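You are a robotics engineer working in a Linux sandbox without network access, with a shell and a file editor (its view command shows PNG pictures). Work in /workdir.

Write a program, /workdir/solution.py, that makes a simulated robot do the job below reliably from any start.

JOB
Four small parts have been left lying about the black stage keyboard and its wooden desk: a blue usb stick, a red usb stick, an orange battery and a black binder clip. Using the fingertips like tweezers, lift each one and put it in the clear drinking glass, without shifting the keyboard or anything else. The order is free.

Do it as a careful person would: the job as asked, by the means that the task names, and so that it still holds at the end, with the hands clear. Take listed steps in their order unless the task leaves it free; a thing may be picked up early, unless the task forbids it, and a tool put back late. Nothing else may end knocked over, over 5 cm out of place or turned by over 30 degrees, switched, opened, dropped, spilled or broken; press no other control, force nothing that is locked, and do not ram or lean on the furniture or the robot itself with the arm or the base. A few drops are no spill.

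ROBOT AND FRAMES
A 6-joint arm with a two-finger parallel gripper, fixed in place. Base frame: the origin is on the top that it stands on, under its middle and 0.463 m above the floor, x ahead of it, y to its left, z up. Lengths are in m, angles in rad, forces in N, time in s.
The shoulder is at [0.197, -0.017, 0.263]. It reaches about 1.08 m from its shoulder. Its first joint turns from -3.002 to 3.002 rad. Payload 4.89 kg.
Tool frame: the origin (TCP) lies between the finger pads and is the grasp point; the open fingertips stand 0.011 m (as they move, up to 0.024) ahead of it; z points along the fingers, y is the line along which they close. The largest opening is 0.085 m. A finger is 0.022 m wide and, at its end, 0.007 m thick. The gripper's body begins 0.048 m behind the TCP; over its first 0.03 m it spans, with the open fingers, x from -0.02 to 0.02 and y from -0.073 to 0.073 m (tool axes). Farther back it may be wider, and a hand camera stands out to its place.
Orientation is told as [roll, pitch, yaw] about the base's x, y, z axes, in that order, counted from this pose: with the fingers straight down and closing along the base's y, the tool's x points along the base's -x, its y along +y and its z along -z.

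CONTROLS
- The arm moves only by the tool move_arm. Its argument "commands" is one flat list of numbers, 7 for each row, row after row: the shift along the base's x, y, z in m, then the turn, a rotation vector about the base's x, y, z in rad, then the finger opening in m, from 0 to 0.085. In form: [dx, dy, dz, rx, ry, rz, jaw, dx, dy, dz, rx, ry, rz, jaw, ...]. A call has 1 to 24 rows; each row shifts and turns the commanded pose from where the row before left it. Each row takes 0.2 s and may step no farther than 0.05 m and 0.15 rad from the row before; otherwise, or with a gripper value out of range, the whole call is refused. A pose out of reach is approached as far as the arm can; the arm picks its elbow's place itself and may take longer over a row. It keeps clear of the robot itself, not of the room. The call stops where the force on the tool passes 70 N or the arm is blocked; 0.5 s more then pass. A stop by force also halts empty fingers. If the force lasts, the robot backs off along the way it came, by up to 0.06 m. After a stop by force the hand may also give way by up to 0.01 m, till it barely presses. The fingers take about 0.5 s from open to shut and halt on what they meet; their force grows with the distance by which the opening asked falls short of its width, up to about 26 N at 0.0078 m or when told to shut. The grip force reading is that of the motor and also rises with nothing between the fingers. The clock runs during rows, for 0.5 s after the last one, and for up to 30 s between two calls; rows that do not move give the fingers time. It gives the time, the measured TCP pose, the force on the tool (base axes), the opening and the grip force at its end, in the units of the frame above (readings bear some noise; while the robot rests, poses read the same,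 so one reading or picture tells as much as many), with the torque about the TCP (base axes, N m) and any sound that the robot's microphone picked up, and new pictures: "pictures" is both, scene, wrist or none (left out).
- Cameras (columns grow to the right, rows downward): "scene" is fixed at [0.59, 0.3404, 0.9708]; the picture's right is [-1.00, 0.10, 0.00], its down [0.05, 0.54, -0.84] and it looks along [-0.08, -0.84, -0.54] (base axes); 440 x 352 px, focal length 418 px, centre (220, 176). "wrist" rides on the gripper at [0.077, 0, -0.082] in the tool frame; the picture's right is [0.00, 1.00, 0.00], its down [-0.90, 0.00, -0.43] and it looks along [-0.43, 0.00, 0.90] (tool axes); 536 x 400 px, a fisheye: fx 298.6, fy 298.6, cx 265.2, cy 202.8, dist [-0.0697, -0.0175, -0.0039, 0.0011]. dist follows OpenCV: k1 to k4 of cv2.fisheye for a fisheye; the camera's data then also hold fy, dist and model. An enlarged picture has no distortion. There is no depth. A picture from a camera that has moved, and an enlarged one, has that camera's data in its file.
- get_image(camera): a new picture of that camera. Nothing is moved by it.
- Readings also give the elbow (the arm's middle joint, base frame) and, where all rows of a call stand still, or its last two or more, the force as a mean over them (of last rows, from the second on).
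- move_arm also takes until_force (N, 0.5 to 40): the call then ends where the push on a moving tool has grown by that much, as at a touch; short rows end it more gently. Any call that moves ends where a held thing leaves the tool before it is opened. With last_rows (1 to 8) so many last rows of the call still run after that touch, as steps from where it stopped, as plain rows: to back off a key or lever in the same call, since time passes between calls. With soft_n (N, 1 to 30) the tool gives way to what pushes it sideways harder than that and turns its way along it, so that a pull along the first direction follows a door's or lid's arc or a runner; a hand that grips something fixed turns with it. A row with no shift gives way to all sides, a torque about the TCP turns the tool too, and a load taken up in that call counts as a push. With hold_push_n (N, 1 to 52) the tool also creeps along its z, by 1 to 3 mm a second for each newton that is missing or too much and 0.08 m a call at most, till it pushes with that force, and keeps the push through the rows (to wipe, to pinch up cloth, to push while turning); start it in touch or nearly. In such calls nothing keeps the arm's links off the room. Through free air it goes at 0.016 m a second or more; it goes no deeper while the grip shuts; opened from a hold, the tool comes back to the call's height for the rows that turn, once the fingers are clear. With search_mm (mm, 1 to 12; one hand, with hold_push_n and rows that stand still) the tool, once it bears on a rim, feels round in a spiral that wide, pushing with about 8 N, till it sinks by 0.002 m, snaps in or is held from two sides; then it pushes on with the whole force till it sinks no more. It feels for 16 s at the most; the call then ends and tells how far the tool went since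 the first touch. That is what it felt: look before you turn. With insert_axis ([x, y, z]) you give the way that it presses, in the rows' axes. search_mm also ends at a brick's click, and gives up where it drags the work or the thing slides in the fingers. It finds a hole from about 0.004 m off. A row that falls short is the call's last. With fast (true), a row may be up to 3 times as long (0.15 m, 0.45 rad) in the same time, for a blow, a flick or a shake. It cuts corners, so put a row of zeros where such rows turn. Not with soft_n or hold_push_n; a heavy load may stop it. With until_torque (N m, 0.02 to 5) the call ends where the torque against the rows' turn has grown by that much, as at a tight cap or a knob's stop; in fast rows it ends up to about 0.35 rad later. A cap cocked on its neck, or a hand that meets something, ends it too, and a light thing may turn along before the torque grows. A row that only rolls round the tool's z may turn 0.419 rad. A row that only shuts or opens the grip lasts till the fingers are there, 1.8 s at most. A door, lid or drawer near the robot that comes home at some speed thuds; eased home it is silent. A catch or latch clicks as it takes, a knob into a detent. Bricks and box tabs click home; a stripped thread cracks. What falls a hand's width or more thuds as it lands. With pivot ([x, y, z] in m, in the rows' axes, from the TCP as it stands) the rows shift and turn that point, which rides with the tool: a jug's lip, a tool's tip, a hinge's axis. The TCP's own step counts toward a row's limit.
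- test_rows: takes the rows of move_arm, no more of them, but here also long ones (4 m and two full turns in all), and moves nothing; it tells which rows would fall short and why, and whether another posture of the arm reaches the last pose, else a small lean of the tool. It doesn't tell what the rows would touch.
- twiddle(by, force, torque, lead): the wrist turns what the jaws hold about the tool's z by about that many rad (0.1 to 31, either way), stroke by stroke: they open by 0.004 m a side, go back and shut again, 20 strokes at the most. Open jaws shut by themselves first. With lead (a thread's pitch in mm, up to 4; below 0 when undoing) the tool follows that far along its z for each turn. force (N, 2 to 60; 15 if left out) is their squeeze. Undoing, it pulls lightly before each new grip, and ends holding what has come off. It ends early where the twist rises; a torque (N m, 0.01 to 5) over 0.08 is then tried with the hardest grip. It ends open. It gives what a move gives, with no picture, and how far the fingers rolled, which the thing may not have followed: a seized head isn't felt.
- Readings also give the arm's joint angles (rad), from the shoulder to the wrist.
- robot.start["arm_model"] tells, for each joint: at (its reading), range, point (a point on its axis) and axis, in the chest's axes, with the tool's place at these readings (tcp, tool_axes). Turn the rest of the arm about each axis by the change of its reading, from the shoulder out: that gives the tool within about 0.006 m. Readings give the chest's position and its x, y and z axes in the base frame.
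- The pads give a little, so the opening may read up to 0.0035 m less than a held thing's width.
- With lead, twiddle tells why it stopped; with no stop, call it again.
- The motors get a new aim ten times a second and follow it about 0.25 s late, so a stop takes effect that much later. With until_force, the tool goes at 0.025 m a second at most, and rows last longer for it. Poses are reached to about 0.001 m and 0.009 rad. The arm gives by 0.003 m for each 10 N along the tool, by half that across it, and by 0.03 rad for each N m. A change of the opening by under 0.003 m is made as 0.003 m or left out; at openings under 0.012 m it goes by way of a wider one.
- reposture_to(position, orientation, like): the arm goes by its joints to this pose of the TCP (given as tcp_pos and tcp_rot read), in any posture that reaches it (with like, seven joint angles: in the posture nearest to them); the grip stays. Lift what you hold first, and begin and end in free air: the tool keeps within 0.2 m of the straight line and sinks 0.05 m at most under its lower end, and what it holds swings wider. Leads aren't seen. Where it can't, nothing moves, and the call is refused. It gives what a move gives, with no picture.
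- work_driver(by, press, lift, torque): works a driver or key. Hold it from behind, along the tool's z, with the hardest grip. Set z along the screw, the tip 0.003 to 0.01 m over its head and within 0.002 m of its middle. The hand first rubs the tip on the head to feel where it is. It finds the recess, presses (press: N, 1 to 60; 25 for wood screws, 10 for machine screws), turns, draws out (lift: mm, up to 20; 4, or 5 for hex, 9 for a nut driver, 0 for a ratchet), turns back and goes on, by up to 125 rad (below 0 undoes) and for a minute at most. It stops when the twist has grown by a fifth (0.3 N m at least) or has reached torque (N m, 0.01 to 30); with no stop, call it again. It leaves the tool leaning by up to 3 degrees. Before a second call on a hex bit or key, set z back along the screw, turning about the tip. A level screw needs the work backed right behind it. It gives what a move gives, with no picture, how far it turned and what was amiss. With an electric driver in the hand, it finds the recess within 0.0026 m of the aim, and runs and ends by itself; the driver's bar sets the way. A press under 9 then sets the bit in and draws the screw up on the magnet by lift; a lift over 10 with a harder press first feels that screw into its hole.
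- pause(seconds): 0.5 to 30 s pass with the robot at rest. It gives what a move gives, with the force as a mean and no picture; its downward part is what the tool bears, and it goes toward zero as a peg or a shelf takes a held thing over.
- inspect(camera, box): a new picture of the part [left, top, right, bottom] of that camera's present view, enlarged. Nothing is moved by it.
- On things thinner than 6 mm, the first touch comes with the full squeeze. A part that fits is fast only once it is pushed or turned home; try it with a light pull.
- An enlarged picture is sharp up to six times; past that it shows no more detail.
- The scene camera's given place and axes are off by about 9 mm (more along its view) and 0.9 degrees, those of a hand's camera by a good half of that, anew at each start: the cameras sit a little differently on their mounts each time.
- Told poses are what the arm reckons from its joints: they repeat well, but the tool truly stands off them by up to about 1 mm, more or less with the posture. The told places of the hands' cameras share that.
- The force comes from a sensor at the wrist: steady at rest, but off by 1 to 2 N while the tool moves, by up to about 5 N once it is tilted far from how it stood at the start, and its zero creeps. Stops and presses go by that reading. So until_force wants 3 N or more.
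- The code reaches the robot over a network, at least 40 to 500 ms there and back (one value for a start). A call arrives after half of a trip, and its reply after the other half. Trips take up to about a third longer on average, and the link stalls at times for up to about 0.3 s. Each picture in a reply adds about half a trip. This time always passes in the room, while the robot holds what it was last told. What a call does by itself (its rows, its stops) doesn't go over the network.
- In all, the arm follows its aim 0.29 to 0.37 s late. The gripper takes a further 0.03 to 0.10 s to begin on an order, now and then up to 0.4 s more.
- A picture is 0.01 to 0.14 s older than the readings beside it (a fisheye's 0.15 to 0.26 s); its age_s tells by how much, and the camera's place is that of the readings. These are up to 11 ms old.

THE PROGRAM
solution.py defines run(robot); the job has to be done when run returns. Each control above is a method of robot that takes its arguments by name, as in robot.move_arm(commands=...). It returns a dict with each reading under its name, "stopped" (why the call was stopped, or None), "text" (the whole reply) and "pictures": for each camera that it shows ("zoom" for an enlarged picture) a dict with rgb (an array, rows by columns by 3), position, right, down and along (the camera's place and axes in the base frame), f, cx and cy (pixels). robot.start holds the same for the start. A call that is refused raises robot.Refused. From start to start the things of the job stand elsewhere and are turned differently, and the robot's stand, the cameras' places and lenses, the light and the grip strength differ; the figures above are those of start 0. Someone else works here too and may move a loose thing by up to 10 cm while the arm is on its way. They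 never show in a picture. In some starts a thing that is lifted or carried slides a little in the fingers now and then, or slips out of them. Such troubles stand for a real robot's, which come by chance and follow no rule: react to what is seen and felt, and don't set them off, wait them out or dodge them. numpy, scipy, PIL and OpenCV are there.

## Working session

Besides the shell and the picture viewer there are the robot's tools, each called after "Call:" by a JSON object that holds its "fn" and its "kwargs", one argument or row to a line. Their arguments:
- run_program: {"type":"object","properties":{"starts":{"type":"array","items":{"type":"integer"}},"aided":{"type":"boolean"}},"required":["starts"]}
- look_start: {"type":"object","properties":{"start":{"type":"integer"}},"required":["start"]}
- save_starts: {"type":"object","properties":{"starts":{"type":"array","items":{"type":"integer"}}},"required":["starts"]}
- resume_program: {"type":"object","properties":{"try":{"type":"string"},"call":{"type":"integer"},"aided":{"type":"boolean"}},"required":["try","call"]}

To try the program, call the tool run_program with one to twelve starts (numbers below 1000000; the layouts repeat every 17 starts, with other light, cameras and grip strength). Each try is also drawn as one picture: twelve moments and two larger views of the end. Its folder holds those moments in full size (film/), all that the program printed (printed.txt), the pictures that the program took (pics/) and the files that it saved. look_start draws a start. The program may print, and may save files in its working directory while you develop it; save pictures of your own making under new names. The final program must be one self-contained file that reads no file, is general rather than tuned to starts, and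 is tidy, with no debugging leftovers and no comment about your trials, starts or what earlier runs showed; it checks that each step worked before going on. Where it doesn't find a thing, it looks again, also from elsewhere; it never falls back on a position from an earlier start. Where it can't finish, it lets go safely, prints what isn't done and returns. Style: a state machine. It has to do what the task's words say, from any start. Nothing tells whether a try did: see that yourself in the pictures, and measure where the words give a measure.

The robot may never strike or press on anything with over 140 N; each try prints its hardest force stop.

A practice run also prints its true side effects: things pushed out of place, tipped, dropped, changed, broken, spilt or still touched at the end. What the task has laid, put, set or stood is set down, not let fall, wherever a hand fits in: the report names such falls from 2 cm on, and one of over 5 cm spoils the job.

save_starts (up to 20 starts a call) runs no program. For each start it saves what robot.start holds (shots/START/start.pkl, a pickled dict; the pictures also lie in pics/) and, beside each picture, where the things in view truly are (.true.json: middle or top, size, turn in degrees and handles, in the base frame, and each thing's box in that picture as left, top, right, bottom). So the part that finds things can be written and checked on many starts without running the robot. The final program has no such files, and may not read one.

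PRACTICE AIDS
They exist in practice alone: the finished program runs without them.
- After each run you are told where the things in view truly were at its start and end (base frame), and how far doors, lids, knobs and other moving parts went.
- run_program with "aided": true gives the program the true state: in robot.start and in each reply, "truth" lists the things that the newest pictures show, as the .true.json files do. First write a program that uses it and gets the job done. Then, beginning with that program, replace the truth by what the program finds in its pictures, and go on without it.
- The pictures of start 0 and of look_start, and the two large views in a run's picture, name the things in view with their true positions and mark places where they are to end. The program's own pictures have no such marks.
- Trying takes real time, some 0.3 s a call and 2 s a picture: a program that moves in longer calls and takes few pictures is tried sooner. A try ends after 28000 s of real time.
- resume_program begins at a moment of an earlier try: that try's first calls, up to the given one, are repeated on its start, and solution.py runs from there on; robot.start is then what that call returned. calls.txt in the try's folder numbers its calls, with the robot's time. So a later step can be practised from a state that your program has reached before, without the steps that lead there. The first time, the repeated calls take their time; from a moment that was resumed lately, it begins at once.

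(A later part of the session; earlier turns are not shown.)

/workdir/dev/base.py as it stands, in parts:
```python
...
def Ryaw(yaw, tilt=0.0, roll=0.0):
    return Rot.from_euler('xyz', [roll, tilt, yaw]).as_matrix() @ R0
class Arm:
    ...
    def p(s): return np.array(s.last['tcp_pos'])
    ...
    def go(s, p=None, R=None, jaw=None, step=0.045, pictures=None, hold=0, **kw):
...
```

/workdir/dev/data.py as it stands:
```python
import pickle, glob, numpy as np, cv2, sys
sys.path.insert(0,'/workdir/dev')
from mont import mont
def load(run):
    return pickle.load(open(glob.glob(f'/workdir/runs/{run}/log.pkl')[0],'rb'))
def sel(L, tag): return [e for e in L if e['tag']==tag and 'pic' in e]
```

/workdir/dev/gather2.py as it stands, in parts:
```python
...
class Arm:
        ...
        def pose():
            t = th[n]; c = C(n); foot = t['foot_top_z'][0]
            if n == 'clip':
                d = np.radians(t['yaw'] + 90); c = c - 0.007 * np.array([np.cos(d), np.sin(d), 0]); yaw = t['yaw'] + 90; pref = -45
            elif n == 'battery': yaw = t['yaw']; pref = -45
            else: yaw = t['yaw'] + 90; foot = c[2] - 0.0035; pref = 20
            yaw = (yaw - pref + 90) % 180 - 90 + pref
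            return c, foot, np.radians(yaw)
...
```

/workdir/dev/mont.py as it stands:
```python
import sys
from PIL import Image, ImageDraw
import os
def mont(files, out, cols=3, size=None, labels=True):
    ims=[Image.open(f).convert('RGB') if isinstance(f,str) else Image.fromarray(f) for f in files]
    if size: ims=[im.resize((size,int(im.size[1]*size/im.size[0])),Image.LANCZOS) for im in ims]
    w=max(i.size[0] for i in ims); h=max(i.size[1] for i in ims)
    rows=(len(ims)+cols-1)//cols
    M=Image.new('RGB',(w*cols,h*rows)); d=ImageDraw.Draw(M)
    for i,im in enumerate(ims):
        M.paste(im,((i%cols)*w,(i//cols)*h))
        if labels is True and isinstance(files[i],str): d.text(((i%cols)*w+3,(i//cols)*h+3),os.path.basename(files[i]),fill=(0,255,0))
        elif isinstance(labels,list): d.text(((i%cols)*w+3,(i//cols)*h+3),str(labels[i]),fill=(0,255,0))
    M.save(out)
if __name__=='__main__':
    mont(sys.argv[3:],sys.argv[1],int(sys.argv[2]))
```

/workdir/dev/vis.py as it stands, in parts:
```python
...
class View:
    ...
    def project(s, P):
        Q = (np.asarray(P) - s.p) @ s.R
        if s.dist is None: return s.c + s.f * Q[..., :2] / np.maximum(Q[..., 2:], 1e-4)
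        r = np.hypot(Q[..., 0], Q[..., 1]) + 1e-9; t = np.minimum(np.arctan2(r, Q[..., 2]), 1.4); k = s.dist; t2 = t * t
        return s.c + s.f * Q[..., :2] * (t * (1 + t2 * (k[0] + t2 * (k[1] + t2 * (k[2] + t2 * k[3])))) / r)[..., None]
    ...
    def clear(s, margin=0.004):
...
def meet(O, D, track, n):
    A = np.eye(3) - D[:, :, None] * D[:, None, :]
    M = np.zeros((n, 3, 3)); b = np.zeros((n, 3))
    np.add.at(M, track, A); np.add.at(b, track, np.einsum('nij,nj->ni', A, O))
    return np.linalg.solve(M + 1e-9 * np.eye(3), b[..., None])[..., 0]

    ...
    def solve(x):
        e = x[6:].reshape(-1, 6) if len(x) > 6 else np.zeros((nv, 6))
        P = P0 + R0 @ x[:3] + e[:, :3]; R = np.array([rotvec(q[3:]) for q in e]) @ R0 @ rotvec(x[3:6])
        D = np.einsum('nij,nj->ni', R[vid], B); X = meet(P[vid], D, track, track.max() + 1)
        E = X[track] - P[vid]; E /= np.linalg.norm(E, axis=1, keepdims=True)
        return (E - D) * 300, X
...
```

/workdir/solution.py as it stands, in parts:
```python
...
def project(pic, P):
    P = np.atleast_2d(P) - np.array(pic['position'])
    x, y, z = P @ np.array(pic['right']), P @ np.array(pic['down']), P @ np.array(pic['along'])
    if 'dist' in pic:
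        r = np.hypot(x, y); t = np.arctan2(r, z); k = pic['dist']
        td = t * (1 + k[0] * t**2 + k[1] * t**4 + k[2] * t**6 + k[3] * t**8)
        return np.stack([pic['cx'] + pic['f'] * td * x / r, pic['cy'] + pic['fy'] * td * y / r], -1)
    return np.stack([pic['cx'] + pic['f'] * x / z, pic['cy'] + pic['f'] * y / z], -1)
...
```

```bash
cd /workdir/dev; cat > t5.py <<'E'
from data import *; from vis import *; import os
runs=[os.path.basename(d) for d in sorted(glob.glob('/workdir/runs/00[45]_*'))]
ims=[];lab=[]
for n in ('005_start6','005_start13','005_start19'):
    L=load(n); D=pickle.load(open(f'/tmp/prep_{n}.pkl','rb')); View.mount=D['m']
    X=D['X']; desk=np.median(X[np.abs(X[:,2]-0.302)<0.005,2]); print(desk)
    for h in (0.017,0.0095):
        st=[]
        for t in ('clip Az','clip Bz','clip Cz'):
            e=sel(L,t)[-1]; v=View(e['pic'],e['p'],e['R'],e['w']); T=e['truth']['clip']; d=np.radians(T['yaw']+90)
            a=np.array([np.cos(d),np.sin(d),0]); b=np.array([-a[1],a[0],0]); c=np.array(T['centre']); c[2]=desk+h
            yy,xx=np.mgrid[-200:200,-290:290]*1e-4*1.25
            P=c+xx[...,None]*a+yy[...,None]*b
            g=cv2.remap(v.rgb,v.project(P).astype(np.float32),None,cv2.INTER_LINEAR).mean(2); st.append(255*(g/255)**.5*1.5)
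        im=np.clip(np.stack(st,-1),0,255).astype(np.uint8)
        for k in range(-30,31,10): cv2.line(im,(290+8*k,0),(290+8*k,399),(255,255,0),1)
        for k in range(-20,21,10): cv2.line(im,(0,200+8*k),(579,200+8*k),(255,255,0),1)
        ims.append(im); lab.append(f'{n} {h}')
mont([ims[i] for i in (0,2,4,1,3,5)],'../pics/a.png',3,labels=[lab[i] for i in (0,2,4,1,3,5)])
print(T)
E
python t5.py
```

```text
0.30173603861859233
0.30079382994323756
0.300759419419138
{'name': 'binder clip', 'centre': [0.349, -0.469, 0.31], 'size': [0.032, 0.053, 0.017], 'yaw': 137.0, 'tilt': 0, 'foot_top_z': [0.302, 0.319]}
```

View /workdir/pics/a.png

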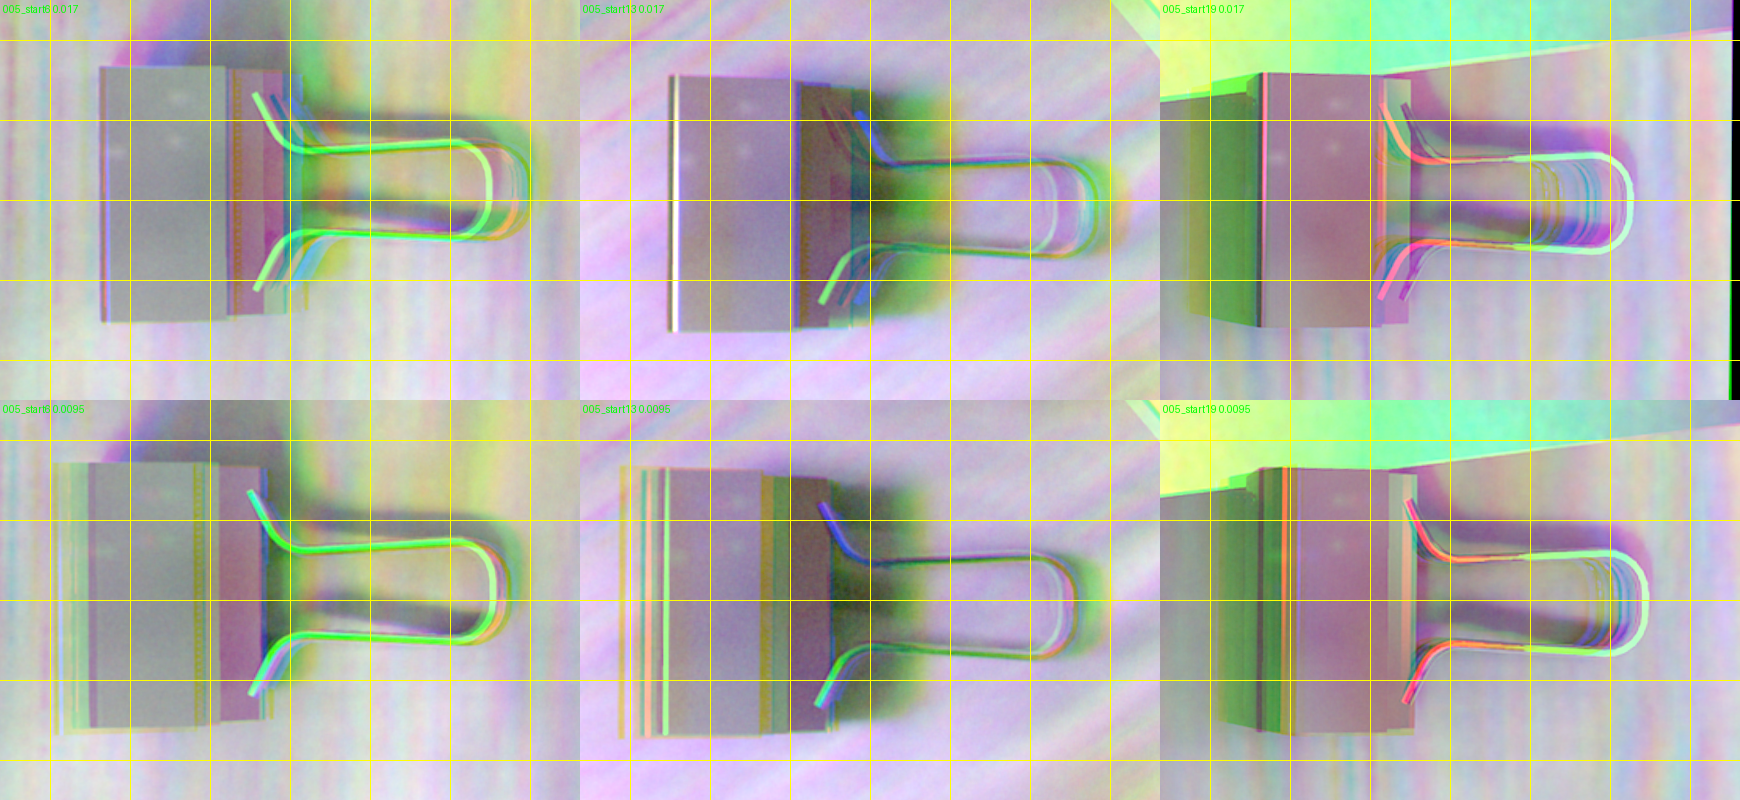

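```bash
cd /workdir/dev; python - <<'E'
from data import *; import os
np.set_printoptions(suppress=True,linewidth=200)
for d in sorted(glob.glob('/workdir/runs/00[45]_*')):
    n=os.path.basename(d); L=load(n)
    for k in ('clip','battery','blue','red'):
        rel=[]
        for t in ('shut','lifted','overglass','atrim'):
            E=sel(L,k+' '+t)
            if E and 'truth' in E[-1]: e=E[-1]; rel.append(1000*e['R'].T@(np.array(e['truth'][k]['centre'])-e['p']))
        rel=np.array(rel)
        if len(rel) and np.abs(rel-rel[0]).max()>1.5: print(n,k,rel.round(1).tolist())
import matplotlib
E
python - <<'E'
import pickle,numpy as np,cv2,sys
sys.path.insert(0,'/workdir/dev')
from mont import mont
ims=[]
for n in ('005_start6','005_start8','005_start10','005_start13'):
    D=pickle.load(open(f'/tmp/prep_{n}.pkl','rb')); P=D['pts']; P=P[P[:,2]>-0.1]; P=P[np.argsort(P[:,2])]
    im=np.zeros((440,440,3),np.uint8); ij=np.floor((np.c_[P[:,0]+0.3,0.45-P[:,1]])/0.004).astype(int); ok=((ij>=0)&(ij<440)).all(1)
    c=cv2.applyColorMap(np.clip((P[:,2]+0.1)/0.75*255,0,255).astype(np.uint8)[:,None],cv2.COLORMAP_TURBO)[:,0,::-1]
    im[ij[ok,1],ij[ok,0]]=c[ok]
    for r in (0.54,0.9): cv2.circle(im,(75,112),int(r/0.004),(255,255,255),1)
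    ims.append(im)
mont(ims,'/workdir/pics/a.png',4)
E
```

```text
004_start4 blue [[-0.1, -0.1, 22.9], [0.2, 0.3, 25.0], [-0.1, 0.2, 25.0], [0.5, 0.6, 25.0]]
004_start5 battery [[-0.8, 0.1, 20.1], [0.1, 0.3, 19.7], [-0.4, 0.7, 22.3], [-0.5, -0.3, 22.7]]
005_start10 blue [[0.6, -0.1, 23.2], [1.1, 0.1, 25.0], [0.2, -0.1, 26.2], [0.2, 0.0, 25.9]]
005_start13 blue [[-0.5, -0.3, 23.1], [-0.2, -0.4, 22.3], [-0.7, 0.5, 24.9], [-0.7, -0.4, 24.0]]
005_start8 clip [[-6.5, 0.6, 18.3], [-6.9, 0.4, 17.8], [-6.7, 0.1, 20.2], [-6.6, -0.2, 19.7]]
005_start8 red [[0.3, 0.0, 22.9], [0.3, -0.5, 22.7], [5.0, 0.4, 22.7], [4.7, -0.4, 23.7]]Traceback (most recent call last):
  File "<stdin>", line 12, in <module>
ModuleNotFoundError: No module named 'matplotlib'
```

View /workdir/pics/a.png

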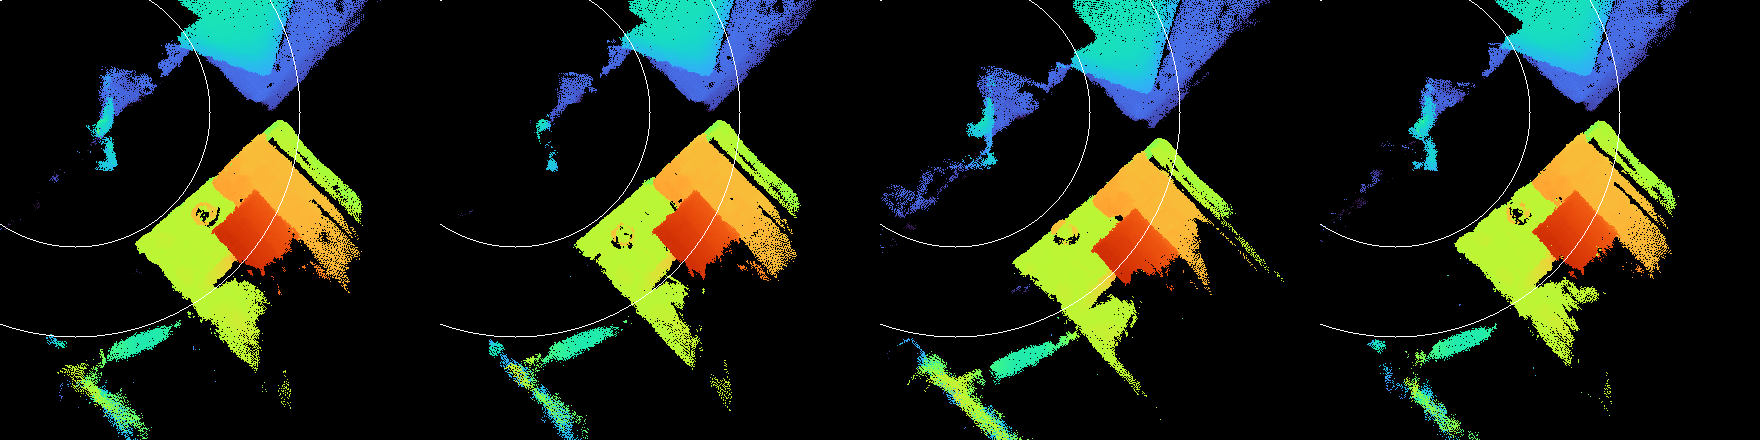

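```bash
cd /workdir; cat dev/base.py > solution.py; cat >> solution.py <<'E'
def run(robot):
    a = Arm(robot)
    az = np.arctan2(a.p[1], a.p[0])
    a.go([0.52*np.cos(az), 0.52*np.sin(az), 0.66], Ryaw(az))
    a.go([0.56, -0.2, 0.64], Ryaw(-0.3), jaw=0.0)
    red = np.array([0.79, -0.194, 0.40]); U = np.array([1, 1, 0]) / 2**.5; V = np.array([1, -1, 0]) / 2**.5
    R = Ryaw(np.pi / 4)
    a.go([0.74, -0.19, 0.50], R)
    for name, q, z in (('white', red - 0.024 * V + 0.004 * U, 0.397), ('black', red - 0.05 * U + 0.011 * V, 0.408)):
        a.go([q[0], q[1], 0.46], R); a.go([q[0], q[1], z + 0.033], R, hold=2)
        r = a.go([q[0], q[1], z + 0.024 - 0.005], R, step=0.001, until_force=3)
        print(name, r['tcp_pos'], r['ft_force'], 'tip z', round(r['tcp_pos'][2] - 0.0245, 4), [x for x in r['text'].split('\n') if 'heard' in x])
        a.go([q[0], q[1], 0.46], R)
E
```

```text
(no output)
```

Call:
{"fn": "run_program", "kwargs": {
  "starts": [6],
  "aided": true
}}

```text
start 6: the program ran to its end; ended at 20 s after 11 calls; force stops 0; side effects: none; picture: runs/008_start6/film.png
truly, at the start (base frame, m): usb stick middle [0.673, -0.275, 0.419], turned 135.0 degrees; drinking glass middle [0.514, -0.405, 0.345], turned -27.0 degrees; usb stick middle [0.79, -0.194, 0.401], turned 131.0 degrees; rechargeable battery middle [0.438, -0.651, 0.309], turned 135.0 degrees; binder clip middle [0.353, -0.514, 0.31], turned 134.0 degrees; highest c key middle [0.727, -0.194, 0.384], turned to -0.0 degrees (shut 0.0, open 2.0); white master button middle [0.592, -0.473, 0.552], slid to -0.0 (shut 0.0, open 0.002); very high a sharp key middle [0.731, -0.235, 0.396], turned to -0.0 degrees (shut 0.0, open 3.0); very high b key middle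 [0.748, -0.202, 0.384], turned to -0.0 degrees (shut 0.0, open 2.0); channel seven pan knob middle [0.658, -0.458, 0.544], turned to 135.0 degrees (shut 0.0, open 270.0); very high g sharp key middle [0.75, -0.253, 0.396], turned to -0.0 degrees (shut 0.0, open 3.0); channel seven bass knob middle [0.638, -0.477, 0.552], turned to 195.0 degrees (shut 0.0, open 270.0); channel seven treble knob middle [0.617, -0.496, 0.559], turned to 135.0 degrees (shut 0.0, open 270.0); very high a key middle [0.766, -0.22, 0.384], turned to -0.0 degrees (shut 0.0, open 2.0); very high f sharp key middle [0.769, -0.272, 0.396], turned to -0.0 degrees (shut 0.0, open 3.0); channel six pan knob middle [0.677, -0.478, 0.544], turned to 135.0 degrees (shut 0.0, open 270.0)
truly, at the end (base frame, m): usb stick middle [0.673, -0.275, 0.419], turned 135.0 degrees; drinking glass middle [0.514, -0.405, 0.345], turned -27.0 degrees; usb stick middle [0.79, -0.194, 0.401], turned 131.0 degrees; rechargeable battery middle [0.438, -0.651, 0.309], turned 135.0 degrees; binder clip middle [0.353, -0.514, 0.31], turned 134.0 degrees; very high g sharp key middle [0.75, -0.253, 0.396], turned to -0.0 degrees (shut 0.0, open 3.0); very high a sharp key middle [0.731, -0.235, 0.396], turned to -0.0 degrees (shut 0.0, open 3.0); very high f sharp key middle [0.769, -0.272, 0.396], turned to -0.0 degrees (shut 0.0, open 3.0); very high a key middle [0.766, -0.22, 0.384], turned to -0.0 degrees (shut 0.0, open 2.0); very high g key middle [0.784, -0.238, 0.384], turned to -0.0 degrees (shut 0.0, open 2.0); very high b key middle [0.748, -0.202, 0.384], turned to -0.0 degrees (shut 0.0, open 2.0); very high f key middle [0.801, -0.255, 0.384], turned to -0.0 degrees (shut 0.0, open 2.0); highest c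 key middle [0.727, -0.194, 0.384], turned to -0.0 degrees (shut 0.0, open 2.0); very high e key middle [0.814, -0.269, 0.384], turned to -0.0 degrees (shut 0.0, open 2.0); very high d sharp key middle [0.798, -0.302, 0.396], turned to -0.0 degrees (shut 0.0, open 3.0); very high d key middle [0.832, -0.288, 0.384], turned to -0.0 degrees (shut 0.0, open 2.0)
truly, parts that move: highest c key turns from 0 (shut) to 2 (open) degrees: -0 at the start, -0 to -0 on the way, -0 at the end; white master button slides from 0 (shut) to 2 (open) mm: -0 at the start, -0 to -0 on the way, -0 at the end; very high a sharp key turns from 0 (shut) to 3 (open) degrees: -0 at the start, -0 to -0 on the way, -0 at the end; very high b key turns from 0 (shut) to 2 (open) degrees: -0 at the start, -0 to 1.2 on the way, -0 at the end; channel seven pan knob turns from 0 (shut) to 270 (open) degrees: 135 at the start, 135 to 135 on the way, 135 at the end; very high g sharp key turns from 0 (shut) to 3 (open) degrees: -0 at the start, -0 to 1.9 on the way, -0 at the end; channel seven bass knob turns from 0 (shut) to 270 (open) degrees: 195 at the start, 195 to 195 on the way, 195 at the end; channel seven treble knob turns from 0 (shut) to 270 (open) degrees: 135 at the start, 135 to 135 on the way, 135 at the end
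white [0.7762, -0.174, 0.4161] [0.7, 0.8, 0.5] tip z 0.3916 []
black [0.7636, -0.2371, 0.4273] [-0.3, 0.3, 0.9] tip z 0.4028 ['heard: click']
```

```bash
mkdir -p /workdir/dev/src; cd /workdir/dev
cat > src/a_head.py <<'E'
"""Pick two USB sticks, a battery and a binder clip off a keyboard and its desk and put them in a glass.

The hand camera surveys the place from many sides. Those pictures calibrate the camera and give a point
cloud, against which every motion is planned. Each part is then measured from close by, pinched, carried
and let go as deep in the glass as the hand fits. The class Job at the end is the state machine.

A pose is [x, y, z, lean about x, lean about y, yaw]: the downward tool, turned by yaw and then leaned.
"""
from dataclasses import dataclass
from itertools import product

import cv2
import numpy as np
from scipy import ndimage
from scipy.optimize import least_squares
from scipy.sparse import coo_matrix
from scipy.sparse.csgraph import connected_components
from scipy.spatial.transform import Rotation

UP = np.array([0.0, 0.0, 1.0])
TOOL_DOWN = np.diag([-1.0, 1.0, -1.0])
JAW_OPEN = 0.085
CAMERA_IN_TOOL = np.array([0.077, 0.0, -0.082])

GLASS_HEIGHT = 0.085
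GLASS_RADIUS = 0.0408
GLASS_WALL = 0.0024
GLASS_TAPER = 0.06


# ---------------------------------------------------------------- geometry

def turn(vector):
    """Rotation matrix (or matrices) of a rotation vector."""
    return Rotation.from_rotvec(vector).as_matrix()


def unit(vectors):
    return vectors / np.linalg.norm(vectors, axis=-1, keepdims=True)


def wrap(angle, period=2 * np.pi):
    return (angle + period / 2) % period - period / 2


def heading(vector):
    return np.arctan2(vector[..., 1], vector[..., 0])


def level(angle):
    """Horizontal unit vector(s) with that heading."""
    return np.stack([np.cos(angle), np.sin(angle), np.zeros_like(angle)], -1)


def tool_axes(poses):
    flat = np.reshape(poses, (-1, 6))
    axes = turn(np.c_[flat[:, 3:5], np.zeros(len(flat))]) @ turn(flat[:, 5:] * UP) @ TOOL_DOWN
    return axes.reshape(np.shape(poses)[:-1] + (3, 3))


def pose_of(position, axes):
    """The pose with these tool axes; its yaw lies within half a turn of zero."""
    tilt = np.cross(UP, -axes[:, 2])
    lean = tilt / np.sinc(np.arccos(np.clip(-axes[2, 2], -1, 1)) / np.pi)
    return np.r_[position, lean[:2], heading(-turn(-lean) @ axes[:, 0])]


def shifted(pose, shift):
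    return pose + np.concatenate([shift, np.zeros_like(shift)], -1)


def along(polyline, spacing):
    """Evenly spaced points on a polyline, each with its tangent."""
    points, tangents = [], []
    for a, b in zip(np.array(polyline[:-1], float), np.array(polyline[1:], float)):
        count = max(1, round(np.linalg.norm(b - a) / spacing))
        points += [a + (b - a) * (k + 0.5) / count for k in range(count)]
        tangents += [unit(b - a)] * count
    return np.array(points), np.array(tangents)


def tip_reach(jaw):
    """How far the fingertips stand ahead of the TCP at an opening."""
    return 0.0104 + np.sqrt(0.05715 ** 2 - (0.0376 - (JAW_OPEN - jaw) / 2) ** 2) - 0.04304


E
cat > src/b_view.py <<'E'
# ---------------------------------------------------------------- pictures

class View:
    """A picture of the hand camera, fisheye or enlarged, with the hand's pose at that moment."""

    def __init__(self, picture, pose, jaw, mount):
        self.rgb = picture["rgb"]
        self.size = np.array(self.rgb.shape[1::-1])
        self.focal = np.array([picture["f"], picture.get("fy", picture["f"])], float)
        self.centre = np.array([picture["cx"], picture["cy"]], float)
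        self.dist = picture.get("dist")
        self.pose, self.jaw = pose, jaw
        self.told_origin = np.array(picture["position"], float)
        left, _, right = np.linalg.svd(np.array([picture[k] for k in ("right", "down", "along")], float).T)
        self.told_axes = left @ right
        self.correct(mount)

    def correct(self, mount):
        """Applies the camera's offset on its mount: a shift and a turn in the camera's own axes."""
        self.origin = self.told_origin + self.told_axes @ mount[:3]
        self.axes = self.told_axes @ turn(mount[3:])
        self.clear = self._clear_of_hand()

    def _distortion(self, angle):
        square, k = angle * angle, self.dist
        return 1 + square * (k[0] + square * (k[1] + square * (k[2] + square * k[3])))

    def project(self, points):
        local = (points - self.origin) @ self.axes
        if self.dist is None:
            return self.centre + self.focal * local[..., :2] / np.maximum(local[..., 2:], 1e-4)
        radius = np.hypot(local[..., 0], local[..., 1]) + 1e-9
        angle = np.minimum(np.arctan2(radius, local[..., 2]), 1.4)
        return self.centre + self.focal * local[..., :2] * (angle * self._distortion(angle) / radius)[..., None]

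    def bearings(self, pixels):
        """Unit rays through the pixels, in the camera's axes."""
        flat = (pixels - self.centre) / self.focal
        radius = np.linalg.norm(flat, axis=-1) + 1e-9
        angle = np.arctan(radius)
        if self.dist is not None:
            for _ in range(15):
                angle = np.minimum(radius / self._distortion(angle), 1.4)
        return np.concatenate([flat * (np.sin(angle) / radius)[..., None], np.cos(angle)[..., None]], -1)

    def rays(self, pixels):
        return self.bearings(pixels) @ self.axes.T

    def on_level(self, pixels, height):
        """Where the pixels' rays meet a horizontal plane."""
        rays = self.rays(pixels)
        return self.origin + rays * (height - self.origin[2]) / np.minimum(rays[..., 2:], -0.05)

    def sample(self, image, points):
        """The values of an image of this view at a grid of points, and whether those are in sight."""
        pixels = np.clip(self.project(points), -9, 9999).astype(np.float32)
        values = cv2.remap(image, pixels, None, cv2.INTER_LINEAR, borderMode=cv2.BORDER_REPLICATE)
        return values, cv2.remap(self.clear, pixels, None, cv2.INTER_NEAREST) > 0

    def _clear_of_hand(self, margin=0.005):
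        mask = np.full(self.rgb.shape[:2], 255, np.uint8)
        tip, half, axes = tip_reach(self.jaw), self.jaw / 2, tool_axes(self.pose)
        boxes = [(0.011, half, half + 0.008, 0.0, 0.04), (0.012, half, half + 0.016, 0.018, 0.055),
                 (0.016, half - 0.003, half + 0.032, 0.042, 0.065), (0.016, half, 0.073, 0.055, 0.08),
                 (0.02, 0.0, 0.073, 0.075, 0.1)]
        for (x, inner, outer, near, far), side in product(boxes, (-1, 1)):
            corners = np.array(list(product(np.linspace(-x - margin, x + margin, 3),
                                            side * np.linspace(inner - margin, outer + margin, 4),
                                            tip - np.linspace(near - margin, far, 3))))
            pixels = np.clip(self.project(self.pose[:3] + corners @ axes.T), -5000, 5000)
            cv2.fillConvexPoly(mask, cv2.convexHull(pixels.astype(np.int32)), 0)
        if self.dist is not None:
            rows, columns = np.indices(mask.shape)
            mask[np.hypot(columns - self.centre[0], rows - self.centre[1]) > 0.92 * self.focal[0]] = 0
        return mask


def feature_tracks(views):
    """Features seen in three views or more, as a bearing, a view number and a track number per sighting."""
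    sift = cv2.SIFT_create(2500, contrastThreshold=0.012, edgeThreshold=12, enable_precise_upscale=True)
    bearings, descriptors = [], []
    for view in views:
        grey = (255 * (cv2.cvtColor(view.rgb, cv2.COLOR_RGB2GRAY) / 255) ** 0.7).astype(np.uint8)
        keys, described = sift.detectAndCompute(grey, cv2.erode(view.clear, np.ones((21, 21))))
        small = np.array([key.size < 14 for key in keys])
        bearings.append(view.bearings(np.array([key.pt for key in keys])[small]))
        descriptors.append(np.sqrt(described / described.sum(1, keepdims=True))[small])
    first = np.cumsum([0] + [len(b) for b in bearings])
    links = []
    for i, j in zip(*np.tril_indices(len(views), -1)):
        rays_i, rays_j = bearings[i] @ views[i].axes.T, bearings[j] @ views[j].axes.T
        epipolar = unit(np.cross(rays_i, views[i].origin - views[j].origin))
        distance = 2 - 2 * descriptors[i] @ descriptors[j].T
        distance[(np.abs(epipolar @ rays_j.T) > 0.06) | (rays_i @ rays_j.T < 0.7)] = 2
        match = distance.argmin(1)
        best, second = np.partition(distance, 1, axis=1)[:, :2].T
        good = (best < 0.55 * second) & (best < 0.25) & (distance.argmin(0)[match] == np.arange(len(match)))
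        links += zip(first[i] + np.flatnonzero(good), first[j] + match[good])
    graph = coo_matrix((np.ones(len(links)), np.array(links).T), (first[-1], first[-1]))
    track = connected_components(graph, directed=False)[1]
    number = np.repeat(np.arange(len(views)), np.diff(first))
    sightings = np.bincount(track)
    distinct = np.bincount(np.unique(track * len(views) + number) // len(views))
    keep = ((sightings >= 3) & (sightings == distinct))[track]
    return np.vstack(bearings)[keep], number[keep], np.unique(track[keep], return_inverse=True)[1]


def calibrate(views):
    """The camera's offset on its mount, by bundle adjustment over views with different hand turns."""
    bearings, number, track = feature_tracks(views)
    origins = np.array([view.told_origin for view in views])
    axes = np.array([view.told_axes for view in views])

    def misses(values):
        each = values[6:].reshape(-1, 6) if len(values) > 6 else np.zeros((len(views), 6))
        start = (origins + axes @ values[:3] + each[:, :3])[number]
        rays = np.einsum("nij,nj->ni", (turn(each[:, 3:]) @ axes @ turn(values[3:6]))[number], bearings)
        across = np.eye(3) - rays[:, :, None] * rays[:, None, :]
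        matrix, vector = np.zeros((track.max() + 1, 3, 3)), np.zeros((track.max() + 1, 3, 1))
        np.add.at(matrix, track, across)
        np.add.at(vector, track, across @ start[..., None])
        points = np.linalg.solve(matrix + 1e-9 * np.eye(3), vector)[..., 0]
        return (unit(points[track] - start) - rays) * views[0].focal[0]

    def adjusted(values, spread, **options):
        return least_squares(lambda v: np.r_[misses(v).ravel(), 0.35 * v / spread], values,
                             x_scale=spread, **options).x

    mount, spread = np.zeros(6), np.repeat([0.005, 0.01], 3)
    for scale, limit in ((3, 4), (1, 1.5), (0.5, 1)):
        mount = adjusted(mount, spread, loss="cauchy", f_scale=scale)
        worst = np.zeros(track.max() + 1)
        np.maximum.at(worst, track, np.linalg.norm(misses(mount), axis=1))
        keep = worst[track] < max(limit, np.median(worst))
        bearings, number, track = bearings[keep], number[keep], np.unique(track[keep], return_inverse=True)[1]
    spread = np.r_[spread, np.tile(np.repeat([0.0003, 0.0005], 3), len(views))]
    return adjusted(np.r_[mount, np.zeros(6 * len(views))], spread, loss="soft_l1", f_scale=0.5, max_nfev=8)[:6]


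def depth_map(view, others):
    """A point for every second pixel, by sweeping horizontal planes, and whether it can be trusted."""
    def grey(v):
        return cv2.GaussianBlur(np.sqrt(v.rgb.astype(np.float32).mean(2)), (0, 0), 1.0)

    def mean(image):
        return cv2.blur(image, (7, 7))

    rows, columns = np.indices(view.clear.shape)[:, ::2, ::2]
    rays = view.rays(np.stack([columns, rows], -1))
    slope = rays / np.minimum(rays[..., 2:], -0.2)
    drops = 1 / np.linspace(1 / (view.origin[2] + 0.5), 1 / 0.17, 110)
    own = grey(view)[::2, ::2].copy()
    own_mean = mean(own)
    own_variance = mean(own * own) - own_mean ** 2 + 0.003
    images, scores = [grey(other) for other in others], []
    for drop in drops:
        points = view.origin - slope[::2, ::2] * drop
        best, second = np.zeros_like(own), np.zeros_like(own)
        for other, image in zip(others, images):
            pixels = cv2.warpAffine(other.project(points).astype(np.float32), 2 * np.eye(2, 3), own.shape[::-1],
                                    borderMode=cv2.BORDER_REPLICATE)
            seen = cv2.remap(image, pixels, None, cv2.INTER_LINEAR)
            seen_mean = mean(seen)
            variance = mean(seen * seen) - seen_mean ** 2 + 0.003
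            match = (mean(own * seen) - own_mean * seen_mean) / np.sqrt(own_variance * variance)
            match *= cv2.remap(other.clear, pixels, None, cv2.INTER_NEAREST) > 0
            best, second = np.maximum(best, match), np.maximum(second, np.minimum(best, match))
        scores.append((best + second) / 2)
    scores = np.array(scores)
    peak = np.clip(scores.argmax(0), 1, len(drops) - 2)
    below, top, above = (np.take_along_axis(scores, peak[None] + k, 0)[0] for k in (-1, 0, 1))
    fraction = np.clip((above - below) / (2 * np.maximum(2 * top - above - below, 1e-4)), -0.5, 0.5)
    drop = np.interp(peak + fraction, np.arange(len(drops)), drops)
    return view.origin - slope * drop[..., None], (top > 0.7) & (view.clear[::2, ::2] > 0) & (rays[..., 2] < -0.4)


def point_cloud(views):
    """The points on which the depth maps of at least three views agree."""
    maps = []
    for view in views:
        others = sorted((other for other in views if other is not view),
                        key=lambda other: np.linalg.norm(other.origin - view.origin)
                        + 0.1 * np.linalg.norm(other.axes[:, 2] - view.axes[:, 2]))
        maps.append(depth_map(view, others[:4]))
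    cloud = []
    for view, (points, trusted) in zip(views, maps):
        points = points[trusted]
        tolerance = 0.004 + 0.02 * (view.origin[2] - points[:, 2]) ** 2
        agreeing, against = np.zeros(len(points)), np.zeros(len(points))
        for other, (other_points, other_trusted) in zip(views, maps):
            if other is not view:
                cells = np.rint(other.project(points) / 2).astype(int)
                inside = ((cells >= 0) & (cells < other_trusted.shape[::-1])).all(1)
                column, row = (cells * inside[:, None]).T
                seen, rise = inside & other_trusted[row, column], points[:, 2] - other_points[row, column, 2]
                agreeing += seen & (np.abs(rise) < tolerance)
                against += seen & (rise > 0.03)
        cloud.append(points[(agreeing >= 2) & (agreeing > against)])
    return np.vstack(cloud)


E
cat > build.py <<'E'
import glob, sys, os
here=os.path.dirname(os.path.abspath(__file__))
src=''.join(open(f).read() for f in sorted(glob.glob(here+'/src/*.py'))).rstrip()+'\n'
open(here+'/sol.py','w').write(src)
if len(sys.argv)>1:
    extra=''.join('\n'+open(here+'/'+f+'.py').read() for f in sys.argv[2:]) if sys.argv[1]=='dev' else ''
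    open(here+'/../solution.py','w').write(src+(open(here+'/hook.py').read()+extra if sys.argv[1]=='dev' else ''))
E
cat > off.py <<'E'
import subprocess, sys, os, glob, pickle, time
subprocess.run([sys.executable,'/workdir/dev/build.py'])
import numpy as np, cv2, sol
from sol import *
from data import load, sel, mont
np.set_printoptions(suppress=True,linewidth=200,precision=4)
RUNS=[os.path.basename(d) for d in sorted(glob.glob('/workdir/runs/00[45]_*'))]
def prep(n): return pickle.load(open(f'/tmp/prep_{n}.pkl','rb'))
def mk(e,m): return View(e['pic'],pose_of(e['p'],e['R']),e['w'],m)
def survey(L,m): return [mk(e,m) for e in sel(L,'survey')+sel(L,'top')+sel(L,'calib')]
E
cat > t6.py <<'E'
from off import *
n='005_start9'; L=load(n); D=prep(n)
e=sel(L,'top')[0]; print(np.abs(tool_axes(pose_of(e['p'],e['R']))-e['R']).max())
V=survey(L,np.zeros(6)); t=time.time(); m=calibrate(V); print(m*1000,D['m']*1000,time.time()-t)
[v.correct(m) for v in V]; t=time.time(); P=point_cloud(V); print(len(P),len(D['pts']),time.time()-t)
for n in RUNS[6:]:
    L=load(n); D=prep(n); V=[mk(e,np.zeros(6)) for e in sel(L,'survey')[:4]]
    t=time.time(); m=calibrate(V); [v.correct(m) for v in V]; P=point_cloud(V); r=np.hypot(*P[:,:2].T); Q=P[(r<0.9)&(r>0.4)&(P[:,2]>0.2)]
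    print(n,((m-D['m'])*1000).round(1),len(Q),np.degrees(np.percentile(heading(Q),[0.5,99.5])).round(),np.degrees(heading(V[0].pose))+20,round(time.time()-t,1))
E
python t6.py
```

```text
3.3306690738754696e-16
[-1.1941 -8.3592  0.8187  1.3434 -2.0933  6.4479] [-1.1649 -8.431   0.9581  1.3435 -2.1774  6.6639] 3.947197914123535
389903 383115 12.940621137619019
005_start10 [-3.6 -0.3 -4.1  4.3 -0.4  3.9] 23974 [-67.  -8.] -26.358390275091573 2.7
005_start13 [ 3.6  0.5 -8.5  2.7  4.9 -7.5] 25777 [-61.  -3.] -18.86370696455689 2.9
005_start14 [-1.1 -4.4 11.3  9.7  3.6 -2.4] 29258 [-64.  -3.] -21.230842668015995 2.9
005_start15 [-4.1  1.3  8.6 -2.7 -1.9  5.5] 29893 [-64.  -7.] -34.89246077118866 2.9
005_start19 [ -0.9   7.  -13.9   1.5  -0.8   1.4] 29791 [-63.  -6.] -42.26271099175019 2.9
005_start6 [-2.9  2.5 -0.6  3.  -2.2  4.3] 25172 [-60.  -4.] -17.368662901492762 2.6
005_start8 [-1.1 -2.6  7.2 -0.1 -1.   1.8] 27338 [-62.  -3.] -18.61505370533618 2.7
005_start9 [ 1.7  8.6 -1.  11.7  2.4 -4.7] 29635 [-63.  -3.] -22.08509453246301 2.7
```

```bash
cd /workdir/dev; cat > t7.py <<'E'
from off import *
def ev(rgb,k):
    r,g,b=np.moveaxis(cv2.GaussianBlur(rgb.astype(np.float32),(0,0),0.8),-1,0)
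    if k=='blue': return np.minimum(b-r,1.6*(b-g))/(b+40)
    if k=='red': return (r-g-1.5*np.maximum(g-b,0))/(r+40)
    return np.minimum(np.minimum(2.5*(g-b),1.8*(r-g)),r-b)/(r+100)
ims=[]
for n in ('005_start8','005_start10','005_start19','004_start3'):
    L=load(n)
    for k in ('battery','blue','red'):
        for t in (' Az',' Bz'):
            e=sel(L,k+t)[-1]; E=ev(e['pic']['rgb'],k); ims.append(cv2.applyColorMap(np.clip(E/0.7*255,0,255).astype(np.uint8),cv2.COLORMAP_TURBO)[...,::-1].copy())
mont(ims,'../pics/a.png',6,size=260)
ims=[]
for n in ('005_start8','005_start10','005_start19','004_start3'):
    L=load(n)
    for k in ('battery','blue','red'):
        e=sel(L,'survey')[1]; E=ev(e['pic']['rgb'],k); ims.append(cv2.applyColorMap(np.clip(E/0.7*255,0,255).astype(np.uint8),cv2.COLORMAP_TURBO)[...,::-1].copy())
    ims.append(e['pic']['rgb'])
mont(ims,'../pics/b.png',4,size=380)
E
python t7.py
```

```text
(no output)
```

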